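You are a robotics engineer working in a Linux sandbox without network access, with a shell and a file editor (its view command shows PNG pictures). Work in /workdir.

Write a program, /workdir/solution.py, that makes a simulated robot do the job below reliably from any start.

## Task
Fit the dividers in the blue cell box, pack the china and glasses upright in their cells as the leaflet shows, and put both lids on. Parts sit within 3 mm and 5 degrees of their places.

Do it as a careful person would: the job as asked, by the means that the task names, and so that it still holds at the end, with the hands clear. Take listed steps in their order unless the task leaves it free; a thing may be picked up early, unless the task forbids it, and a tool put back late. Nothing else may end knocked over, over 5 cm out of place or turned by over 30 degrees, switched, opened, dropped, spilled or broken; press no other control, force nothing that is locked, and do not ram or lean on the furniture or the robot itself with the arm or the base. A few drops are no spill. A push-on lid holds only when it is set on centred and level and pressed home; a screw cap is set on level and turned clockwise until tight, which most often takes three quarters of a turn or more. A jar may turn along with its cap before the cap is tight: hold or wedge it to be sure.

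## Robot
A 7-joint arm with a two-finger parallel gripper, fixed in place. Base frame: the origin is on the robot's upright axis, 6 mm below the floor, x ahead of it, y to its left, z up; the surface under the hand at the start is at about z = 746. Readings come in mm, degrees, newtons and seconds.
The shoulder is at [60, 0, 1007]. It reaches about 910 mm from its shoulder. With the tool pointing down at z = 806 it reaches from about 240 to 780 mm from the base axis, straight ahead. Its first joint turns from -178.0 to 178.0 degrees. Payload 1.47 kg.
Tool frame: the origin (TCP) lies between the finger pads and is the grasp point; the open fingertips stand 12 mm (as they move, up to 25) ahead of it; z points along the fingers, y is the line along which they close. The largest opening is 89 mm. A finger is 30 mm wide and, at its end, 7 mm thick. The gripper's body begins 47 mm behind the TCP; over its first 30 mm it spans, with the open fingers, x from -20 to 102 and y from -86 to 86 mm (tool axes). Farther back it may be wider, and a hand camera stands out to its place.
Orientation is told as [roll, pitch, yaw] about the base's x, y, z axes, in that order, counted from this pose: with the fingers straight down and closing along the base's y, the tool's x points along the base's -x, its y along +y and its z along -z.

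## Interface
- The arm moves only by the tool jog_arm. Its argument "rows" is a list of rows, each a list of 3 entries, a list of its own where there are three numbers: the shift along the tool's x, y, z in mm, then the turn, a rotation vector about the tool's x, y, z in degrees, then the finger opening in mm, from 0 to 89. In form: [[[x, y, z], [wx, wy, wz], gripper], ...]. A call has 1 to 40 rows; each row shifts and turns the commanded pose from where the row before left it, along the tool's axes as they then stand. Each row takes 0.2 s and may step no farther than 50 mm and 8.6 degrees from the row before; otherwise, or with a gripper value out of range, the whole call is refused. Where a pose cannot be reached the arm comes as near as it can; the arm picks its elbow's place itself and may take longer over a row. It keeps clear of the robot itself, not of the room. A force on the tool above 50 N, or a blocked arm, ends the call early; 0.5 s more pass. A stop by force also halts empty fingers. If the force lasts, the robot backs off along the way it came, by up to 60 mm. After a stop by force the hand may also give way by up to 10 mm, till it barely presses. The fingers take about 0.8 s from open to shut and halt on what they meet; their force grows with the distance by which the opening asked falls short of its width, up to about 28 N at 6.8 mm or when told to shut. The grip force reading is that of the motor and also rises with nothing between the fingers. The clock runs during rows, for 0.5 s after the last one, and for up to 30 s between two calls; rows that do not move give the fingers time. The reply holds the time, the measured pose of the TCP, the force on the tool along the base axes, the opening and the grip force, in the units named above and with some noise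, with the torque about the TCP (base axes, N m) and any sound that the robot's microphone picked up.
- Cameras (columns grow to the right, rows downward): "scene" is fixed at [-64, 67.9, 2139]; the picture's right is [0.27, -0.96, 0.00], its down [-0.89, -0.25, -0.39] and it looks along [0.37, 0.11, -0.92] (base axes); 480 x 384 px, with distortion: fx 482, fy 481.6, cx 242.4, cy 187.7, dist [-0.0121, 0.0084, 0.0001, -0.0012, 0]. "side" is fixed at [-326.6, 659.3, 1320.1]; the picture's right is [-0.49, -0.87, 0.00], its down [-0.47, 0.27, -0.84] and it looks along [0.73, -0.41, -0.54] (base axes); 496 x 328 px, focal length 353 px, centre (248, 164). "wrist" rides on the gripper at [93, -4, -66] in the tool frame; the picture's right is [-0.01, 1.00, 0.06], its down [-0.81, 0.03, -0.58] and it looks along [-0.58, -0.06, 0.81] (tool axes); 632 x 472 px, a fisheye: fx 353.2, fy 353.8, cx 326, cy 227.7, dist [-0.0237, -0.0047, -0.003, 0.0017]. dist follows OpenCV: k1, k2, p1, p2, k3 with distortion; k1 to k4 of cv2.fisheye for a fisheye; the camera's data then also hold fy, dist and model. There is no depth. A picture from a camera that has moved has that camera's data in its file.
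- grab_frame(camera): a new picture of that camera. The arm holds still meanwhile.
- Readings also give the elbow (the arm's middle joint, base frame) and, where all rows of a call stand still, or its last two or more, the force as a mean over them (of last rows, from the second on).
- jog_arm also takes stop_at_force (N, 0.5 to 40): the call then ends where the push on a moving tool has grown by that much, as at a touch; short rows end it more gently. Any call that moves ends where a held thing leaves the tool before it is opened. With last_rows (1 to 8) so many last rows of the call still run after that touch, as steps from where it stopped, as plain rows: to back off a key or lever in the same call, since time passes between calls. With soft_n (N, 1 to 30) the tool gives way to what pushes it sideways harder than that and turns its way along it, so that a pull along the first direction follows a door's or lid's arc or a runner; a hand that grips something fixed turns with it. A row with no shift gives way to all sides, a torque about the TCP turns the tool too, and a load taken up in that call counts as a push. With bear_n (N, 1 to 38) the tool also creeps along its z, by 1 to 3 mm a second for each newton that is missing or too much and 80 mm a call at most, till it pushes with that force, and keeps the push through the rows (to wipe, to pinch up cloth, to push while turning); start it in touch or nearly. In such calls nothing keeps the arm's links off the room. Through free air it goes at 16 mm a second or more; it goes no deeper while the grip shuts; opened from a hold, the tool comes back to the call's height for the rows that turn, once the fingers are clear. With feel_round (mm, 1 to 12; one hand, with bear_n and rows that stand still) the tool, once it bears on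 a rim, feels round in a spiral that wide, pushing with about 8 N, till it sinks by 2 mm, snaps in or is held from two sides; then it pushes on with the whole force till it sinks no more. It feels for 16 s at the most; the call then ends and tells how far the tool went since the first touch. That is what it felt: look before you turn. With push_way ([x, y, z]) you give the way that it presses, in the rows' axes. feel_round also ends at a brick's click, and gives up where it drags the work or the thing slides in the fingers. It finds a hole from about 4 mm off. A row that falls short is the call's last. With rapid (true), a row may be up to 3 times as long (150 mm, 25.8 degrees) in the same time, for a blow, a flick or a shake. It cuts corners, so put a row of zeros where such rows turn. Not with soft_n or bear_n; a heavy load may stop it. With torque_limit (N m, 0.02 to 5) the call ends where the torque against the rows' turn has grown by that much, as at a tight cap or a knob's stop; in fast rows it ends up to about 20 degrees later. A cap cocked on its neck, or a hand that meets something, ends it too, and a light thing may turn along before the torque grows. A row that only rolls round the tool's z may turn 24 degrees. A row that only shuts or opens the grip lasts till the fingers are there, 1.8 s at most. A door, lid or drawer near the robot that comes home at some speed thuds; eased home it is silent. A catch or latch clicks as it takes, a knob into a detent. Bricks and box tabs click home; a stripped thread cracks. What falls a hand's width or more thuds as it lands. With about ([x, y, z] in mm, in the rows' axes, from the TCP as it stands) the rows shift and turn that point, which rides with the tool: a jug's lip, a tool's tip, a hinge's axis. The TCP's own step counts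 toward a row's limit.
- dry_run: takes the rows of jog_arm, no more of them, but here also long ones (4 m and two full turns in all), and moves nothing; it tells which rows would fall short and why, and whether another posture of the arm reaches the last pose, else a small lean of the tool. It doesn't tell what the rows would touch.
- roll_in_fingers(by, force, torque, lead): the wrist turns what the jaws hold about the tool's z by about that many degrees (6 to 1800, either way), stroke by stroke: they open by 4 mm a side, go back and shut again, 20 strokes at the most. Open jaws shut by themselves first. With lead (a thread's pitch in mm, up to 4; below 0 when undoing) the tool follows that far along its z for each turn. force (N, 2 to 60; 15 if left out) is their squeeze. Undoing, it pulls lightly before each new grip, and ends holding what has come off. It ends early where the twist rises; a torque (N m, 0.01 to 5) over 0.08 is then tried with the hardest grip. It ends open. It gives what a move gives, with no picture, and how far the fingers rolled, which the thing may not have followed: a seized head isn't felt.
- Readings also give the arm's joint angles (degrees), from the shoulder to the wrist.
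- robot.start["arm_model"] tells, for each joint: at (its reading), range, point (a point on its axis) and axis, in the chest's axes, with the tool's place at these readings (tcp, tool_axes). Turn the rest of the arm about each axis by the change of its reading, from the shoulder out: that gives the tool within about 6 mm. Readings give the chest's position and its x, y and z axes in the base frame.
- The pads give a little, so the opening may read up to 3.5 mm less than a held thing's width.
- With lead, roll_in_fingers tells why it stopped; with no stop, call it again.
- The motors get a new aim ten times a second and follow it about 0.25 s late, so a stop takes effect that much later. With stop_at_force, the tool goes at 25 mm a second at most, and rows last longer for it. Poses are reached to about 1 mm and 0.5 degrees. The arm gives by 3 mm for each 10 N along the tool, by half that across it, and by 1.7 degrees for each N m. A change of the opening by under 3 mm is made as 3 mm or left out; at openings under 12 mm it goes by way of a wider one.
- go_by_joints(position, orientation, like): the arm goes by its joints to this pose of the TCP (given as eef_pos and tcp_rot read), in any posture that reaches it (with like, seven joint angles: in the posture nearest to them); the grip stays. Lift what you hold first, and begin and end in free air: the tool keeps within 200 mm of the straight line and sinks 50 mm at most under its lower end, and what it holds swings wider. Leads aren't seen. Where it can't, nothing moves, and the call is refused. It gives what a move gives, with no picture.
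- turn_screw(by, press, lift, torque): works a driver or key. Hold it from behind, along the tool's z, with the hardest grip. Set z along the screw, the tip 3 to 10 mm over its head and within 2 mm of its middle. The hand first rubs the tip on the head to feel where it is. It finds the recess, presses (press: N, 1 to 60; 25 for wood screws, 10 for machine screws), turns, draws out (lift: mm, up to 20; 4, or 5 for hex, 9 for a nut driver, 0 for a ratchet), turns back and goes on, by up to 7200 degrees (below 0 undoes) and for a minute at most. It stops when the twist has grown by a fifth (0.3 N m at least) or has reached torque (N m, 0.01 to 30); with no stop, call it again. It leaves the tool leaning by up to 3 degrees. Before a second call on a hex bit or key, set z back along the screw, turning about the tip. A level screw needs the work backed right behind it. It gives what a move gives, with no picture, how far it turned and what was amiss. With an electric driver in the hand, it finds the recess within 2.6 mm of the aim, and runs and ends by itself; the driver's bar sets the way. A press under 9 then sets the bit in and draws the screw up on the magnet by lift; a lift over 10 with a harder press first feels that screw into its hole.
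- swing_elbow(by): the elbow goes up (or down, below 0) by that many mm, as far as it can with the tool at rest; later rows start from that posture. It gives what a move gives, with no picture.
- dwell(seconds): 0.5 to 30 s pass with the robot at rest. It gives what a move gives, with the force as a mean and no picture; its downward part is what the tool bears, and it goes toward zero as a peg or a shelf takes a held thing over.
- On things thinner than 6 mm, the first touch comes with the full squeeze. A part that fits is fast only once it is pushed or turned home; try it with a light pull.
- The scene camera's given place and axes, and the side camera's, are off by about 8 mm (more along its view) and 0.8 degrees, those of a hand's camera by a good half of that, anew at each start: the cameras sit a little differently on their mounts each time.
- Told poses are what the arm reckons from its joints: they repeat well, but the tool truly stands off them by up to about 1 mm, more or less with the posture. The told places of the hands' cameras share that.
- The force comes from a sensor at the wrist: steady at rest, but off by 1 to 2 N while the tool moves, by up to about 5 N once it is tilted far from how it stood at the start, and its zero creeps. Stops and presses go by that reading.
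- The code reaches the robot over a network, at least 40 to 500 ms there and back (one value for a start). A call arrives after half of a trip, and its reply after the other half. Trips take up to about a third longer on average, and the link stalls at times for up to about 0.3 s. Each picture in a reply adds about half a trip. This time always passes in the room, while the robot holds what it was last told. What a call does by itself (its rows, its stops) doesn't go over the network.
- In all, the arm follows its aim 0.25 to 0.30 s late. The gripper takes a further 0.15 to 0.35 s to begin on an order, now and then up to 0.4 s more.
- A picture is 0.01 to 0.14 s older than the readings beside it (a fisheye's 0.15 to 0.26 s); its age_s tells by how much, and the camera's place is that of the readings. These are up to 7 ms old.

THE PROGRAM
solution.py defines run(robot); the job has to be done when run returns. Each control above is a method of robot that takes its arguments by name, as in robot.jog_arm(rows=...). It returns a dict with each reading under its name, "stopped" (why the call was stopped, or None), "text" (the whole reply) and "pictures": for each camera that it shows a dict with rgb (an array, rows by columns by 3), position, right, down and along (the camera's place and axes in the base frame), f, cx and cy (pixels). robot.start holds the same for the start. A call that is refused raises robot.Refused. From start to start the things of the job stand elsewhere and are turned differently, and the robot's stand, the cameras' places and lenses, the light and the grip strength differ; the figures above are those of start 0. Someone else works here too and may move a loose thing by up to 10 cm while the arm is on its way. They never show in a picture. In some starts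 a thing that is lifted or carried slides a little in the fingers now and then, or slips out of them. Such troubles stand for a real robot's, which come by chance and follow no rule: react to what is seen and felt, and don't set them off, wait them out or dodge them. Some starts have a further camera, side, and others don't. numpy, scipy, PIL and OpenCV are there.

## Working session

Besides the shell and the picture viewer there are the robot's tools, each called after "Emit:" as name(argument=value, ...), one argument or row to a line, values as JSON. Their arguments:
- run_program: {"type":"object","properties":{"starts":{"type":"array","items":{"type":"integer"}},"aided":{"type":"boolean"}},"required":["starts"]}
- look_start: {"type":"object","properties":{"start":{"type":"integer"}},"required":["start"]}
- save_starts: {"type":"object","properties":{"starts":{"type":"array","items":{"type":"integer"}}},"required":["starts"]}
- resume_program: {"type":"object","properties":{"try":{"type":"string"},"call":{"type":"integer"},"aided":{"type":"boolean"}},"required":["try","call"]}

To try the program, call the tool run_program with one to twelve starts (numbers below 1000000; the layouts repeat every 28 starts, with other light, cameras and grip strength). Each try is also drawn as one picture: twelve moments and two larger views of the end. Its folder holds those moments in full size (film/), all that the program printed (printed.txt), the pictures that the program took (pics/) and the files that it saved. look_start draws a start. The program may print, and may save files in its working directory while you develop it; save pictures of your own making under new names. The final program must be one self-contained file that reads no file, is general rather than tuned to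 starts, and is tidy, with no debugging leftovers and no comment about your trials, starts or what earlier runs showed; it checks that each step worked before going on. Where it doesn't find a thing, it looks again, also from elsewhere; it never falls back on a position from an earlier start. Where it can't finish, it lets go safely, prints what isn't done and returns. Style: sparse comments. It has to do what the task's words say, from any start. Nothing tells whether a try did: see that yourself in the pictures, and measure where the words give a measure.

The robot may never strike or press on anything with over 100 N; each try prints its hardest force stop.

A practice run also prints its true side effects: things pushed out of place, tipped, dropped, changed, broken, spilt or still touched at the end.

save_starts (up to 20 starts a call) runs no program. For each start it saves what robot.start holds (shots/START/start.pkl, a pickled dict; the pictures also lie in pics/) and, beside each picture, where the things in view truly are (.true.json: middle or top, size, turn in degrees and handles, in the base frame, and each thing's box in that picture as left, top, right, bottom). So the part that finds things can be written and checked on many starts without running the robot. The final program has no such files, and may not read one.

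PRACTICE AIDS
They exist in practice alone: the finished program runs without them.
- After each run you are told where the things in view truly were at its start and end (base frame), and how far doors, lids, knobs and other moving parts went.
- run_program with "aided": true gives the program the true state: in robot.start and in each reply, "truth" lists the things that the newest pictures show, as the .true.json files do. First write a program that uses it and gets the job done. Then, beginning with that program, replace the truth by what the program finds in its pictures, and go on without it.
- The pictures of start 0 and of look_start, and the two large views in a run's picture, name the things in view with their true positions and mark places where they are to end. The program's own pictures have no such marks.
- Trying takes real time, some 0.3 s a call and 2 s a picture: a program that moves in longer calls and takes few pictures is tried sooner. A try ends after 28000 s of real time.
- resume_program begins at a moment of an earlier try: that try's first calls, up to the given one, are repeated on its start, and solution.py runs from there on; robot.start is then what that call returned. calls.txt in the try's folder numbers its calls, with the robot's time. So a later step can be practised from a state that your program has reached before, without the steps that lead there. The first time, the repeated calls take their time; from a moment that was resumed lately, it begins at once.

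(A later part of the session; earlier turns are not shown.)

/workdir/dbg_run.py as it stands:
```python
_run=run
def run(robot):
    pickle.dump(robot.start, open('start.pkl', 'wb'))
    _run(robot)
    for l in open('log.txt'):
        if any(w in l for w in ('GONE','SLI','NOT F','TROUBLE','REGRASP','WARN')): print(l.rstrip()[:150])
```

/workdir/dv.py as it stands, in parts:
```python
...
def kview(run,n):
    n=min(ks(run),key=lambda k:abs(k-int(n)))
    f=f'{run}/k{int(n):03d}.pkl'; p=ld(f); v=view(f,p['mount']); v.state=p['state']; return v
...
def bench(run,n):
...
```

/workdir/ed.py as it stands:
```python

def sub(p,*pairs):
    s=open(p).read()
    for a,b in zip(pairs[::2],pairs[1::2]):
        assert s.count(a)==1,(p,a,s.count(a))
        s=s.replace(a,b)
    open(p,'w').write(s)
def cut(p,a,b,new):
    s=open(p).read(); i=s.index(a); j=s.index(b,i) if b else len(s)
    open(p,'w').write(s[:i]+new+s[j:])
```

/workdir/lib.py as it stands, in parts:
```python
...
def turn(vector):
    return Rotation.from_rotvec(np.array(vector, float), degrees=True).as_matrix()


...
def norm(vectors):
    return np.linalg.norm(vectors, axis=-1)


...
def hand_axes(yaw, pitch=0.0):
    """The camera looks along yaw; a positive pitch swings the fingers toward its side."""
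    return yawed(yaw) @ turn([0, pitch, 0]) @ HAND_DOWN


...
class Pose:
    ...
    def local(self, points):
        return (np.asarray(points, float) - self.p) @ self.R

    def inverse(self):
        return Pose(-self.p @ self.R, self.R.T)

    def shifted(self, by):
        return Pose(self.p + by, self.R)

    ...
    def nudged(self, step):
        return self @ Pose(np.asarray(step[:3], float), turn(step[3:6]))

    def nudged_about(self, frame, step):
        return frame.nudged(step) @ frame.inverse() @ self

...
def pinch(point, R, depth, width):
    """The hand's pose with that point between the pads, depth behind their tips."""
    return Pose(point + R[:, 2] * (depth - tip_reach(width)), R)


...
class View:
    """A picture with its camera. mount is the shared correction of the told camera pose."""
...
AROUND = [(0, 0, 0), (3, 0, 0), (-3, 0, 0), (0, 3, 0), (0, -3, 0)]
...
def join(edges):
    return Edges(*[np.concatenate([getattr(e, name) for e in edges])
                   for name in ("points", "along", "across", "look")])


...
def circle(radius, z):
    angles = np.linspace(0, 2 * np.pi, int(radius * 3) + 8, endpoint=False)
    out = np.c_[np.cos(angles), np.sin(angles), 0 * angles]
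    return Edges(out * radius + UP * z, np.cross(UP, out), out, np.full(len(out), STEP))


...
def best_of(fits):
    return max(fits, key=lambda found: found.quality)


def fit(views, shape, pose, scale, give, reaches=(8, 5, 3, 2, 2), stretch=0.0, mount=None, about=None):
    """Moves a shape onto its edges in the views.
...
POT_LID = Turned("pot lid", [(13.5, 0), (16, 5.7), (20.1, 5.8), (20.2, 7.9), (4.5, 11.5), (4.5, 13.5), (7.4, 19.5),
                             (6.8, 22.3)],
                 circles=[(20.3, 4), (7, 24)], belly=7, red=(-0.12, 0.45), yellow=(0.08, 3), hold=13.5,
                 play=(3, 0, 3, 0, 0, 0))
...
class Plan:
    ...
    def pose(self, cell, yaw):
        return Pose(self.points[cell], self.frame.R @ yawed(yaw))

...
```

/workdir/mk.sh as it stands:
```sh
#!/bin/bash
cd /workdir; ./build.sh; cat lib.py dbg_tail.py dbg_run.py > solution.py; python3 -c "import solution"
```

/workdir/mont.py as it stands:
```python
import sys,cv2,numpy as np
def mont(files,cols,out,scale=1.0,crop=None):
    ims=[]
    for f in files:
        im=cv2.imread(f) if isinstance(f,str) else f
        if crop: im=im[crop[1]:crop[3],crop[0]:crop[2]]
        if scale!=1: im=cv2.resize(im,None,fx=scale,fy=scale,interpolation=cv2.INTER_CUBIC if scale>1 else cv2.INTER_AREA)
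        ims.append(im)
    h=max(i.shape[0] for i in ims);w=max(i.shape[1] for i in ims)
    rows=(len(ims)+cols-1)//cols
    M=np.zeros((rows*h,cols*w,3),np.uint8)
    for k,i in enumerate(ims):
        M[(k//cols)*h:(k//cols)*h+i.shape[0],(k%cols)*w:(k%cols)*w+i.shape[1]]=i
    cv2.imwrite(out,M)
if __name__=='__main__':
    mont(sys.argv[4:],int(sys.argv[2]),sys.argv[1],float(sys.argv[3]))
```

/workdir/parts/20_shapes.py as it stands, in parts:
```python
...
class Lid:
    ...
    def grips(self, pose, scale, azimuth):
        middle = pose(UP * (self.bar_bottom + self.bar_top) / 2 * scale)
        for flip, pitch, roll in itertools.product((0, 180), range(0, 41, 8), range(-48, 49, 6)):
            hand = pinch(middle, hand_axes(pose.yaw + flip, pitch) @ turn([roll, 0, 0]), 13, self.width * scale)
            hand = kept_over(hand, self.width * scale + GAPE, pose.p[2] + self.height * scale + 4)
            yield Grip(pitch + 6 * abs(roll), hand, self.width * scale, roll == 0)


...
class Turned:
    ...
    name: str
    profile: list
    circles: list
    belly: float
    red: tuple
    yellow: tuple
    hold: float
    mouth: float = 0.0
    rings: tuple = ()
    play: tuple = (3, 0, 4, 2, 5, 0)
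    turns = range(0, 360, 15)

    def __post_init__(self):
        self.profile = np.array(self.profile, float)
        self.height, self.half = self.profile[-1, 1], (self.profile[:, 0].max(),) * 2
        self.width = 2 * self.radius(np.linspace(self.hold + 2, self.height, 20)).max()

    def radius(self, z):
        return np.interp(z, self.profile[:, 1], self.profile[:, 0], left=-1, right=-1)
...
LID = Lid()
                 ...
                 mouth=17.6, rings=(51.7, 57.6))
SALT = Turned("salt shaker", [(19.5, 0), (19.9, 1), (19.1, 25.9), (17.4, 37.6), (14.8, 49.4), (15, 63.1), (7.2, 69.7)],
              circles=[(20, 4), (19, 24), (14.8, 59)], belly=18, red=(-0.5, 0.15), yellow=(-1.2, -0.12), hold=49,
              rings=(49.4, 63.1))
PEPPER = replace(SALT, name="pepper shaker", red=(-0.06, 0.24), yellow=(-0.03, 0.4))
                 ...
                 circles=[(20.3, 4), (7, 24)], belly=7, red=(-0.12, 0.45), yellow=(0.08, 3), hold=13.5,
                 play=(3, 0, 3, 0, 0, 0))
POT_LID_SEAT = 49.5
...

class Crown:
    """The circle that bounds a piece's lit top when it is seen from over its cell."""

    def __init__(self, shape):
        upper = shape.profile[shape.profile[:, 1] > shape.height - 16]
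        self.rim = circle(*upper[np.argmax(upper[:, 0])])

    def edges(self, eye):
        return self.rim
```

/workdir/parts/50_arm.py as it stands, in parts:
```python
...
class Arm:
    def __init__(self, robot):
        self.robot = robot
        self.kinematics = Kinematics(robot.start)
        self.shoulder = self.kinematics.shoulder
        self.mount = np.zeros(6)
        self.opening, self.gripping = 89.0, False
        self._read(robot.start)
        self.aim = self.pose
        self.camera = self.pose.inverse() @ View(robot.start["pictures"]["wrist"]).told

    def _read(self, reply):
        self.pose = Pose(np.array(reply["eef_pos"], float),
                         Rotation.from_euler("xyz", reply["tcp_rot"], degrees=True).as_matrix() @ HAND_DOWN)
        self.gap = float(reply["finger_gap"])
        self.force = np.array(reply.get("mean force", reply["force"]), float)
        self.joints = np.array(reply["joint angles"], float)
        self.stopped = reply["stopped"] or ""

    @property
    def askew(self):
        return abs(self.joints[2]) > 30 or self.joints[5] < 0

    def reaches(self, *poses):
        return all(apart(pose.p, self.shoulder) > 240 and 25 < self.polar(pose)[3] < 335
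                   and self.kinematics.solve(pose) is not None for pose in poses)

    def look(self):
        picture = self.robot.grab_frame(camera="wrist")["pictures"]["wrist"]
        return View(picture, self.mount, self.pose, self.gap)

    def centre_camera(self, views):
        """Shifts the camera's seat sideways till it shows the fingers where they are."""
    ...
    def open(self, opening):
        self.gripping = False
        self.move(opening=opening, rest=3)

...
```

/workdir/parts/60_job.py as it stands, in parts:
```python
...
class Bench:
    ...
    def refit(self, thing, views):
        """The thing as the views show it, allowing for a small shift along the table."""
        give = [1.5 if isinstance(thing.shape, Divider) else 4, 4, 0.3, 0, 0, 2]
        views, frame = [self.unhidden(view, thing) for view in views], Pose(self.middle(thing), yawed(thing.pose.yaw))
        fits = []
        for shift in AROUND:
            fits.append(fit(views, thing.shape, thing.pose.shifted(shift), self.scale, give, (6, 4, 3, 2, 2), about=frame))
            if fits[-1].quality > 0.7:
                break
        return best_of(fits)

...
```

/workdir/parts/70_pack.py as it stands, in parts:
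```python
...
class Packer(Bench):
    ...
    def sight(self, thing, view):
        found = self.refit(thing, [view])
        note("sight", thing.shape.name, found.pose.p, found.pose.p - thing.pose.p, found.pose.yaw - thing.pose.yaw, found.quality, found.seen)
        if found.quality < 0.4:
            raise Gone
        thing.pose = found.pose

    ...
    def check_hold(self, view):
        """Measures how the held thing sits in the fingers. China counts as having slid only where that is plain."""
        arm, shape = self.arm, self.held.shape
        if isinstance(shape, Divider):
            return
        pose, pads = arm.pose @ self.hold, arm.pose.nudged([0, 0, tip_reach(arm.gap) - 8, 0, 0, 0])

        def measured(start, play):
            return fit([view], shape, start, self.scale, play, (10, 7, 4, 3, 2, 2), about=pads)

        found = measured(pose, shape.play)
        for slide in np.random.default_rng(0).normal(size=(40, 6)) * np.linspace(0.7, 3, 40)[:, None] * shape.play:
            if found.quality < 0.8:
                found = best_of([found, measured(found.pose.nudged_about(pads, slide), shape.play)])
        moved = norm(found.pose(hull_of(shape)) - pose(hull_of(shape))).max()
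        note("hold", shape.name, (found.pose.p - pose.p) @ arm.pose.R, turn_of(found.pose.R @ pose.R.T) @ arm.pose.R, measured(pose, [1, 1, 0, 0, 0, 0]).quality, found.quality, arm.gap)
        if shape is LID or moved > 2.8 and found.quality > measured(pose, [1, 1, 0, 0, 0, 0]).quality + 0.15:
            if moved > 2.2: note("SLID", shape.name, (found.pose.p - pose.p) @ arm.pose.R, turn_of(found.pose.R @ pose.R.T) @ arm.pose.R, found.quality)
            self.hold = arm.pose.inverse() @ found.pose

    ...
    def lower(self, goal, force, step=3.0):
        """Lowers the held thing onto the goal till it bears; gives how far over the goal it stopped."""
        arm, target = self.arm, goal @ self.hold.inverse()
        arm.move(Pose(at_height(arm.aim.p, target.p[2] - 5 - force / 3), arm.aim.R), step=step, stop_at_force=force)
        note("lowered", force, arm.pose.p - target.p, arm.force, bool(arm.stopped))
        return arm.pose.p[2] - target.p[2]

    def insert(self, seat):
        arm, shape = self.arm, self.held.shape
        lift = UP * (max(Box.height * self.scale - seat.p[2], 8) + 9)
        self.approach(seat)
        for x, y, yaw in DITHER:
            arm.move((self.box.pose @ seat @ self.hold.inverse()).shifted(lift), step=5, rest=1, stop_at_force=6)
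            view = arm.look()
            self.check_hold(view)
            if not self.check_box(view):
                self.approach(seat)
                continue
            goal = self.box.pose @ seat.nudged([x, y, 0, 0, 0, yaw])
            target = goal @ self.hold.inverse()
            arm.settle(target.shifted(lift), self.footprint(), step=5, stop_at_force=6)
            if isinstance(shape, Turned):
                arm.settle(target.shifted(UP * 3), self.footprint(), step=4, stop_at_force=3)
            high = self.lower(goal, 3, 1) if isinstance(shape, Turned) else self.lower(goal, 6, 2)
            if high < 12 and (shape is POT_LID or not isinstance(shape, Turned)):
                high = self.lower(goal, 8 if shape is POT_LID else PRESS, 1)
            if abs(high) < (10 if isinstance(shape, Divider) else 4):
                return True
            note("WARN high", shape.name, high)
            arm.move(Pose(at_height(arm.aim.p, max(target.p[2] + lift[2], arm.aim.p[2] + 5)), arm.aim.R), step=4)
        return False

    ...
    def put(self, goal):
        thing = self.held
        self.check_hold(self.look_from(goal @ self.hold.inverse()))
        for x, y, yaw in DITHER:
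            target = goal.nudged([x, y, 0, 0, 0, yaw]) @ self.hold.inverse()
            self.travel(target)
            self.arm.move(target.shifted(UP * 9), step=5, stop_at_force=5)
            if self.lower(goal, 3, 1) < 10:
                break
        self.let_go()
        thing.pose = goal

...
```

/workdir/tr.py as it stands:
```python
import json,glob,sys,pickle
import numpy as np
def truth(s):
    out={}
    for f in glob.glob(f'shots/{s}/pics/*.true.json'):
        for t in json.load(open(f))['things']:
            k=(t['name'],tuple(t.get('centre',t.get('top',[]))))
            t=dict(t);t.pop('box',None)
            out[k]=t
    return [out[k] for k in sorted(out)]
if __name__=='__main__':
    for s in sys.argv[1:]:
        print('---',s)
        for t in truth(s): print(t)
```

View /workdir/v/m1.png

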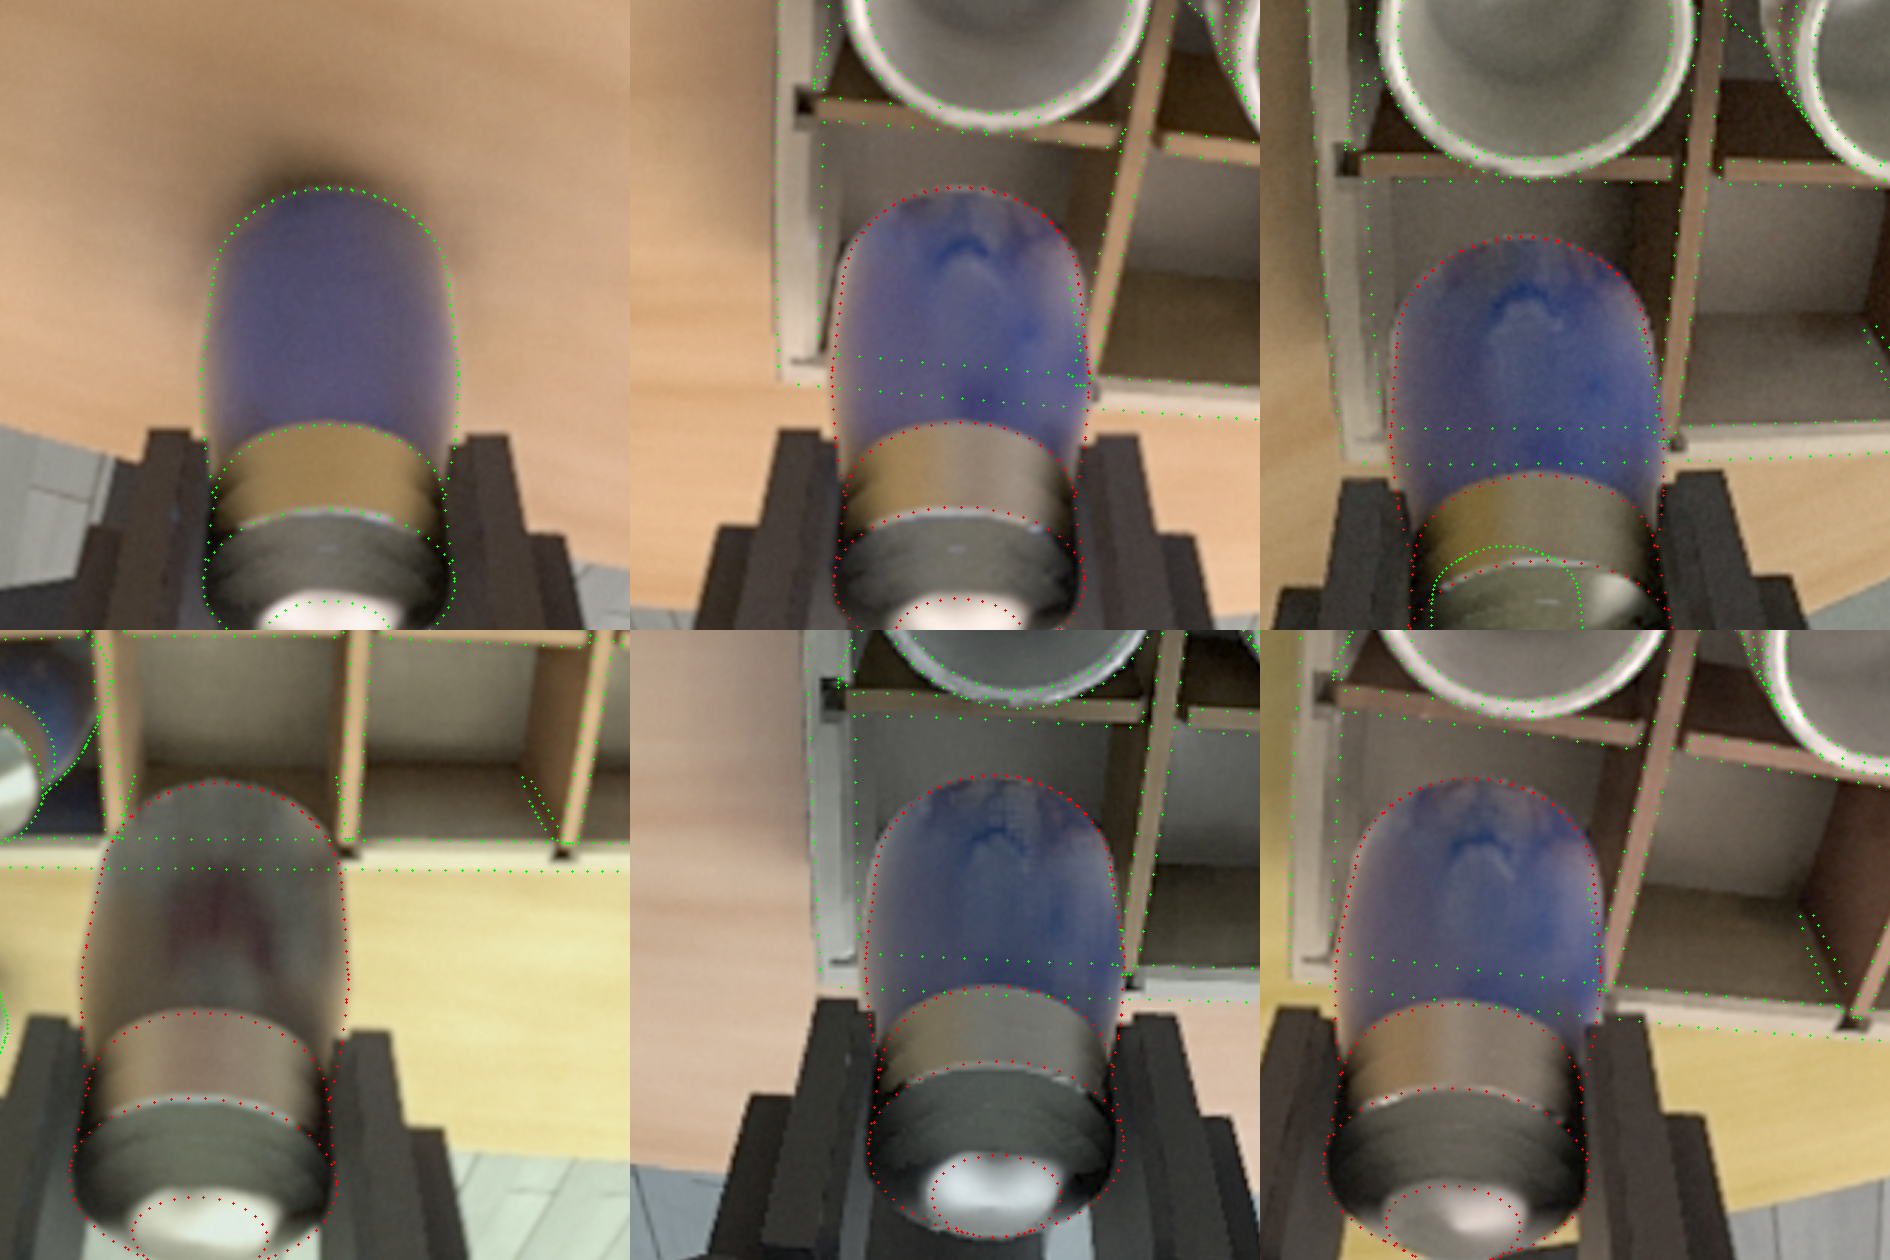

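```bash
cd /workdir && cat > e1.py <<'EOF'
from ed import *
cut('parts/20_shapes.py','class Crown:',None,'''class Crown:
    """The circles of a piece that show from over its cell."""

    def __init__(self, shape):
        self.rims = join([circle(*shape.profile[k]) for k in shape.crown])

    def edges(self, eye):
        return self.rims


''')
sub('parts/20_shapes.py','''    rings: tuple = ()
''','''    rings: tuple = ()
    crown: tuple = (-1,)
''','''rings=(49.4, 63.1))''','''rings=(49.4, 63.1), crown=(2, -1))''',
'''play=(3, 0, 3, 0, 0, 0))''','''crown=(3,), play=(3, 0, 3, 0, 0, 0))''',
'''(19.1, 25.9), (17.4, 37.6), (14.8, 49.4), (15, 63.1), (7.2, 69.7)''','''(19.2, 25.9), (17.4, 37.6), (14.8, 49.4), (15, 63.1), (7.4, 69.7)''',
'''            hand = pinch(middle, hand_axes(pose.yaw + flip, pitch) @ turn([roll, 0, 0]), 13, self.width * scale)''',
'''            hand = pinch(middle, turn(pose.R[:, 0] * roll) @ hand_axes(pose.yaw + flip, pitch), 13, self.width * scale)''')
sub('parts/50_arm.py','''        self.camera = self.pose.inverse() @ View(robot.start["pictures"]["wrist"]).told
''','''        self.bracket = self.pose.inverse() @ View(robot.start["pictures"]["wrist"]).told
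''','''    @property
    def askew''','''    @property
    def camera(self):
        return self.bracket.nudged(self.mount)

    @property
    def askew''')
sub('parts/60_job.py','''        for shift in AROUND:
            fits.append(fit(views, thing.shape, thing.pose.shifted(shift), self.scale, give, (6, 4, 3, 2, 2), about=frame))
            if fits[-1].quality > 0.7:
                break''','''        for spread, shift in itertools.product((1, 3, 5, 7, 9) if thing.shape is LID else (1,), AROUND):
            start = thing.pose.shifted(frame.R @ shift * spread)
            fits.append(fit(views, thing.shape, start, self.scale, give, (6, 4, 3, 2, 2), about=frame))
            if fits[-1].quality > (0.85 if thing.shape is LID else 0.7):
                break''')
sub('parts/70_pack.py','''        for slide in np.random.default_rng(0).normal(size=(40, 6)) * np.linspace(0.7, 3, 40)[:, None] * shape.play:
            if found.quality < 0.8:
                found = best_of([found, measured(found.pose.nudged_about(pads, slide), shape.play)])''',
'''        chance = np.random.default_rng(0)
        for spread in np.linspace(1, 4, 50):
            if found.quality < 0.8:
                slide = chance.normal(size=6) * (chance.random(6) < 0.6) * shape.play * spread
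                found = best_of([found, measured(found.pose.nudged_about(pads, slide), shape.play)])''',
'''self.lower(goal, 3, 1) < 10:''','''self.lower(goal, 3, 1) < 10 or not isinstance(thing.shape, Divider):''')
EOF
python3 e1.py && ./mk.sh && cat > t47.py <<'EOF'
from dv import *
run='runs/019_start54'
for n in (667,671,727,734,741):
    b=bench(run,n); t=time.time(); b.check_hold(kview(run,n)); print(time.time()-t)
b=bench(run,719); b.sight([t for t in b.things if t.shape is LID][0],kview(run,719))
import re
for run in sorted(glob.glob('runs/01[5-9]*')):
    for l in open(run+'/log.txt'):
        if 'SLID' in l and 'divider' not in l and '019_start54' not in run:
            n=int(l.split()[0][1:]); print(run,l.strip()); b=bench(run,n); 
            lib.note=lambda *a: a[0]=='SLID' and print('      ',*a)
            b.check_hold(kview(run,n))
EOF
python3 t47.py 2>&1 | cut -c1-150
```

```text
hold box lid [-4.28 -7.15 10.71] [ 3.28  0.05 -8.92] 0.1433615310287612 0.5696824824373058 17.1
SLID box lid [-4.28 -7.15 10.71] [ 3.28  0.05 -8.92] 0.5696824824373058
0.5772209167480469
hold box lid [-0.11 -3.26  9.88] [ 3.86 -3.28  1.3 ] 0.5381076422190749 0.9724747366218177 16.7
SLID box lid [-0.11 -3.26  9.88] [ 3.86 -3.28  1.3 ] 0.9724747366218177
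0.11130547523498535
hold box lid [-3.88 -0.02  0.08] [-0.17  0.02 -0.02] 0.734087484495185 0.7467886870966655 15.2
SLID box lid [-3.88 -0.02  0.08] [-0.17  0.02 -0.02] 0.7467886870966655
0.5759541988372803
hold box lid [-14.74  -0.61  -2.47] [-0.24 -7.45 -0.09] 0.1073704309822453 0.6463522343599958 15.2
SLID box lid [-14.74  -0.61  -2.47] [-0.24 -7.45 -0.09] 0.6463522343599958
0.5842363834381104
hold box lid [7.13 1.32 1.03] [-0.15 -9.93  0.06] 0.09000769484649507 0.9872438834722799 15.2
SLID box lid [7.13 1.32 1.03] [-0.15 -9.93  0.06] 0.9872438834722799
0.09178805351257324
sight box lid [ 576.19 -165.4   741.48] [14.48 -4.86  0.5 ] 2.630035324976527 0.9225502305000812 0.7174721189591078
runs/015_start34 #627 SLID box lid [-1.5 2.9 -0.1] [2.8 -2.3 -5.9] 0.94
       SLID box lid [-1.47  2.93 -0.15] [ 2.82 -2.32 -5.88] 0.9417093853041578
runs/015_start37 #636 SLID egg cup [-2.7 0.1 -1.5] [-0.0 -1.6 0.1] 0.82
runs/015_start37 #678 SLID egg cup [-2.5 0.1 -0.7] [-0.1 -2.1 0.0] 0.81
runs/015_start41 #520 SLID pepper shaker [2.1 -0.4 -1.7] [0.7 0.3 -0.0] 0.76
runs/015_start43 #511 SLID salt shaker [2.0 0.2 -2.0] [-0.0 -0.0 -0.0] 0.80
runs/016_start39 #470 SLID salt shaker [2.1 -0.4 -2.0] [0.4 -0.1 0.0] 0.75
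runs/016_start40 #492 SLID salt shaker [2.3 -0.6 -2.4] [0.6 0.1 0.0] 0.67
runs/016_start42 #463 SLID egg cup [1.7 -0.1 -5.9] [0.1 0.6 -0.0] 0.85
       SLID egg cup [ 2.04 -0.03 -5.45] [ 0.04  0.47 -0.  ] 0.871601105900558
runs/016_start42 #559 SLID pepper shaker [2.5 0.6 -1.5] [-0.4 0.5 -0.0] 0.80
runs/016_start42 #563 SLID pepper shaker [-1.0 0.9 4.2] [-0.9 -0.6 -0.0] 0.72
       SLID pepper shaker [-2.01  0.8   5.15] [-0.75 -1.51  0.02] 0.7542821963709653
runs/019_start36 #667 SLID box lid [-0.1 -0.1 6.1] [0.1 0.1 -0.1] 0.97
       SLID box lid [-0.07 -0.1   6.05] [ 0.13  0.11 -0.1 ] 0.9728780307085642
runs/019_start51 #667 SLID box lid [-0.5 4.1 0.3] [-2.1 -0.1 -2.0] 0.97
       SLID box lid [-0.52  4.15  0.27] [-2.12 -0.11 -1.97] 0.9721254456874825
runs/019_start53 #636 SLID box lid [-0.4 -5.6 0.7] [2.6 0.0 1.9] 0.98
       SLID box lid [-0.35 -5.58  0.67] [2.6  0.03 1.86] 0.9778422260663034
```

```bash
cd /workdir && cat > t48.py <<'EOF'
from dv import *
import collections
lib.note=lambda *a:None
rng=np.random.default_rng(1); E=collections.defaultdict(list)
for run in sorted(glob.glob('runs/01[89]*')):
    if '019_start54' in run: continue
    L=[l for l in open(run+'/log.txt') if ' hold ' in l and 'divider' not in l]
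    seen=collections.Counter()
    for l in L[::-1]:
        name=l.split(' hold ')[1].split(' [')[0]
        if sys.argv[1:] and name not in sys.argv[1:]: continue
        seen[name]+=1
        if seen[name]>2: continue
        n=int(l.split()[0][1:]); b=bench(run,n); v=kview(run,n); b.check_hold(v); H=b.hold
        for k in range(3):
            a=rng.uniform(0,6.3); d=rng.uniform(3,7)*np.array([np.cos(a),0,np.sin(a)])
            b.hold=H.shifted(d); b.check_hold(v); e=b.hold.p-H.p; E[name].append(np.r_[e,d])
for k,e in E.items():
    e=np.array(e); print(k,len(e),'x',np.percentile(abs(e[:,0]),[50,80,95,100]),'z',np.percentile(abs(e[:,2]),[50,80,95,100]))
EOF
time python3 t48.py
```

```text
glass 48 x [0.33 0.76 4.54 5.6 ] z [0.51 0.9  1.58 2.89]
box lid 42 x [0.   0.04 5.3  6.08] z [0.01 0.01 0.02 0.04]
pot lid 42 x [ 0.81  1.83  3.95 11.28] z [ 0.75  1.5   5.61 11.76]
pot 42 x [0.5  0.99 3.83 6.02] z [0.28 0.7  0.98 1.66]
vase 42 x [0.47 1.2  4.46 5.13] z [0.86 1.21 1.96 3.37]
pepper shaker 42 x [0.65 1.23 3.1  4.14] z [0.31 0.66 1.17 1.48]
salt shaker 42 x [0.46 0.74 4.07 4.95] z [0.49 0.75 1.26 2.86]
egg cup 42 x [1.06 2.69 4.01 4.31] z [0.53 1.07 4.28 5.06]
real	3m5.545s
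user	3m5.425s
sys	0m0.340s
```

```bash
cd /workdir && cat > e1.py <<'EOF'
from ed import *
cut('parts/70_pack.py','''        found = measured(pose, shape.play)''','''        moved = norm(''','''        found, chance = measured(pose, shape.play), np.random.default_rng(0)
        for spread in np.linspace(1, 2.5, 50):
            if found.quality < 0.93:
                slide = chance.normal(size=6) * (chance.random(6) < 0.6) * shape.play * spread
                other = measured(found.pose.nudged_about(pads, slide), shape.play)
                if norm(other.pose.local(pads.p) - pose.local(pads.p)) < 10:
                    found = best_of([found, other])
''')
sub('parts/70_pack.py','''(10 if isinstance(shape, Divider) else 4)''','''(4 if shape in (POT_LID, LID) else 10)''')
sub('t48.py','b.check_hold(v); H=b.hold','H0=b.hold; b.check_hold(v); H=b.hold\n        if norm(H.p-H0.p)>2: print("moved",run,n,name,H.p-H0.p)')
EOF
python3 e1.py && ./mk.sh && (python3 t48.py glass "box lid" "pot lid" pot > o1.txt & python3 t48.py vase "egg cup" "salt shaker" "pepper shaker" > o2.txt; wait; cat o1.txt o2.txt)
```

```text
moved runs/019_start36 667 box lid [-0.07 -0.1   6.05]
glass 48 x [0.32 0.78 4.2  5.13] z [0.48 0.93 1.08 2.66]
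box lid 42 x [0.   0.02 0.05 0.07] z [0.01 0.01 0.02 0.04]
pot lid 42 x [0.67 1.14 3.7  3.96] z [0.55 1.45 4.12 4.88]
pot 42 x [0.49 0.99 2.82 4.19] z [0.36 0.59 0.94 2.81]
vase 42 x [0.52 1.16 2.88 3.63] z [0.84 1.1  1.66 1.8 ]
pepper shaker 42 x [0.65 1.34 3.24 4.74] z [0.26 0.61 1.41 2.72]
salt shaker 42 x [0.51 0.8  3.65 4.25] z [0.65 0.79 1.29 1.54]
egg cup 42 x [1.06 2.19 3.01 5.96] z [0.59 1.02 1.65 3.23]
```

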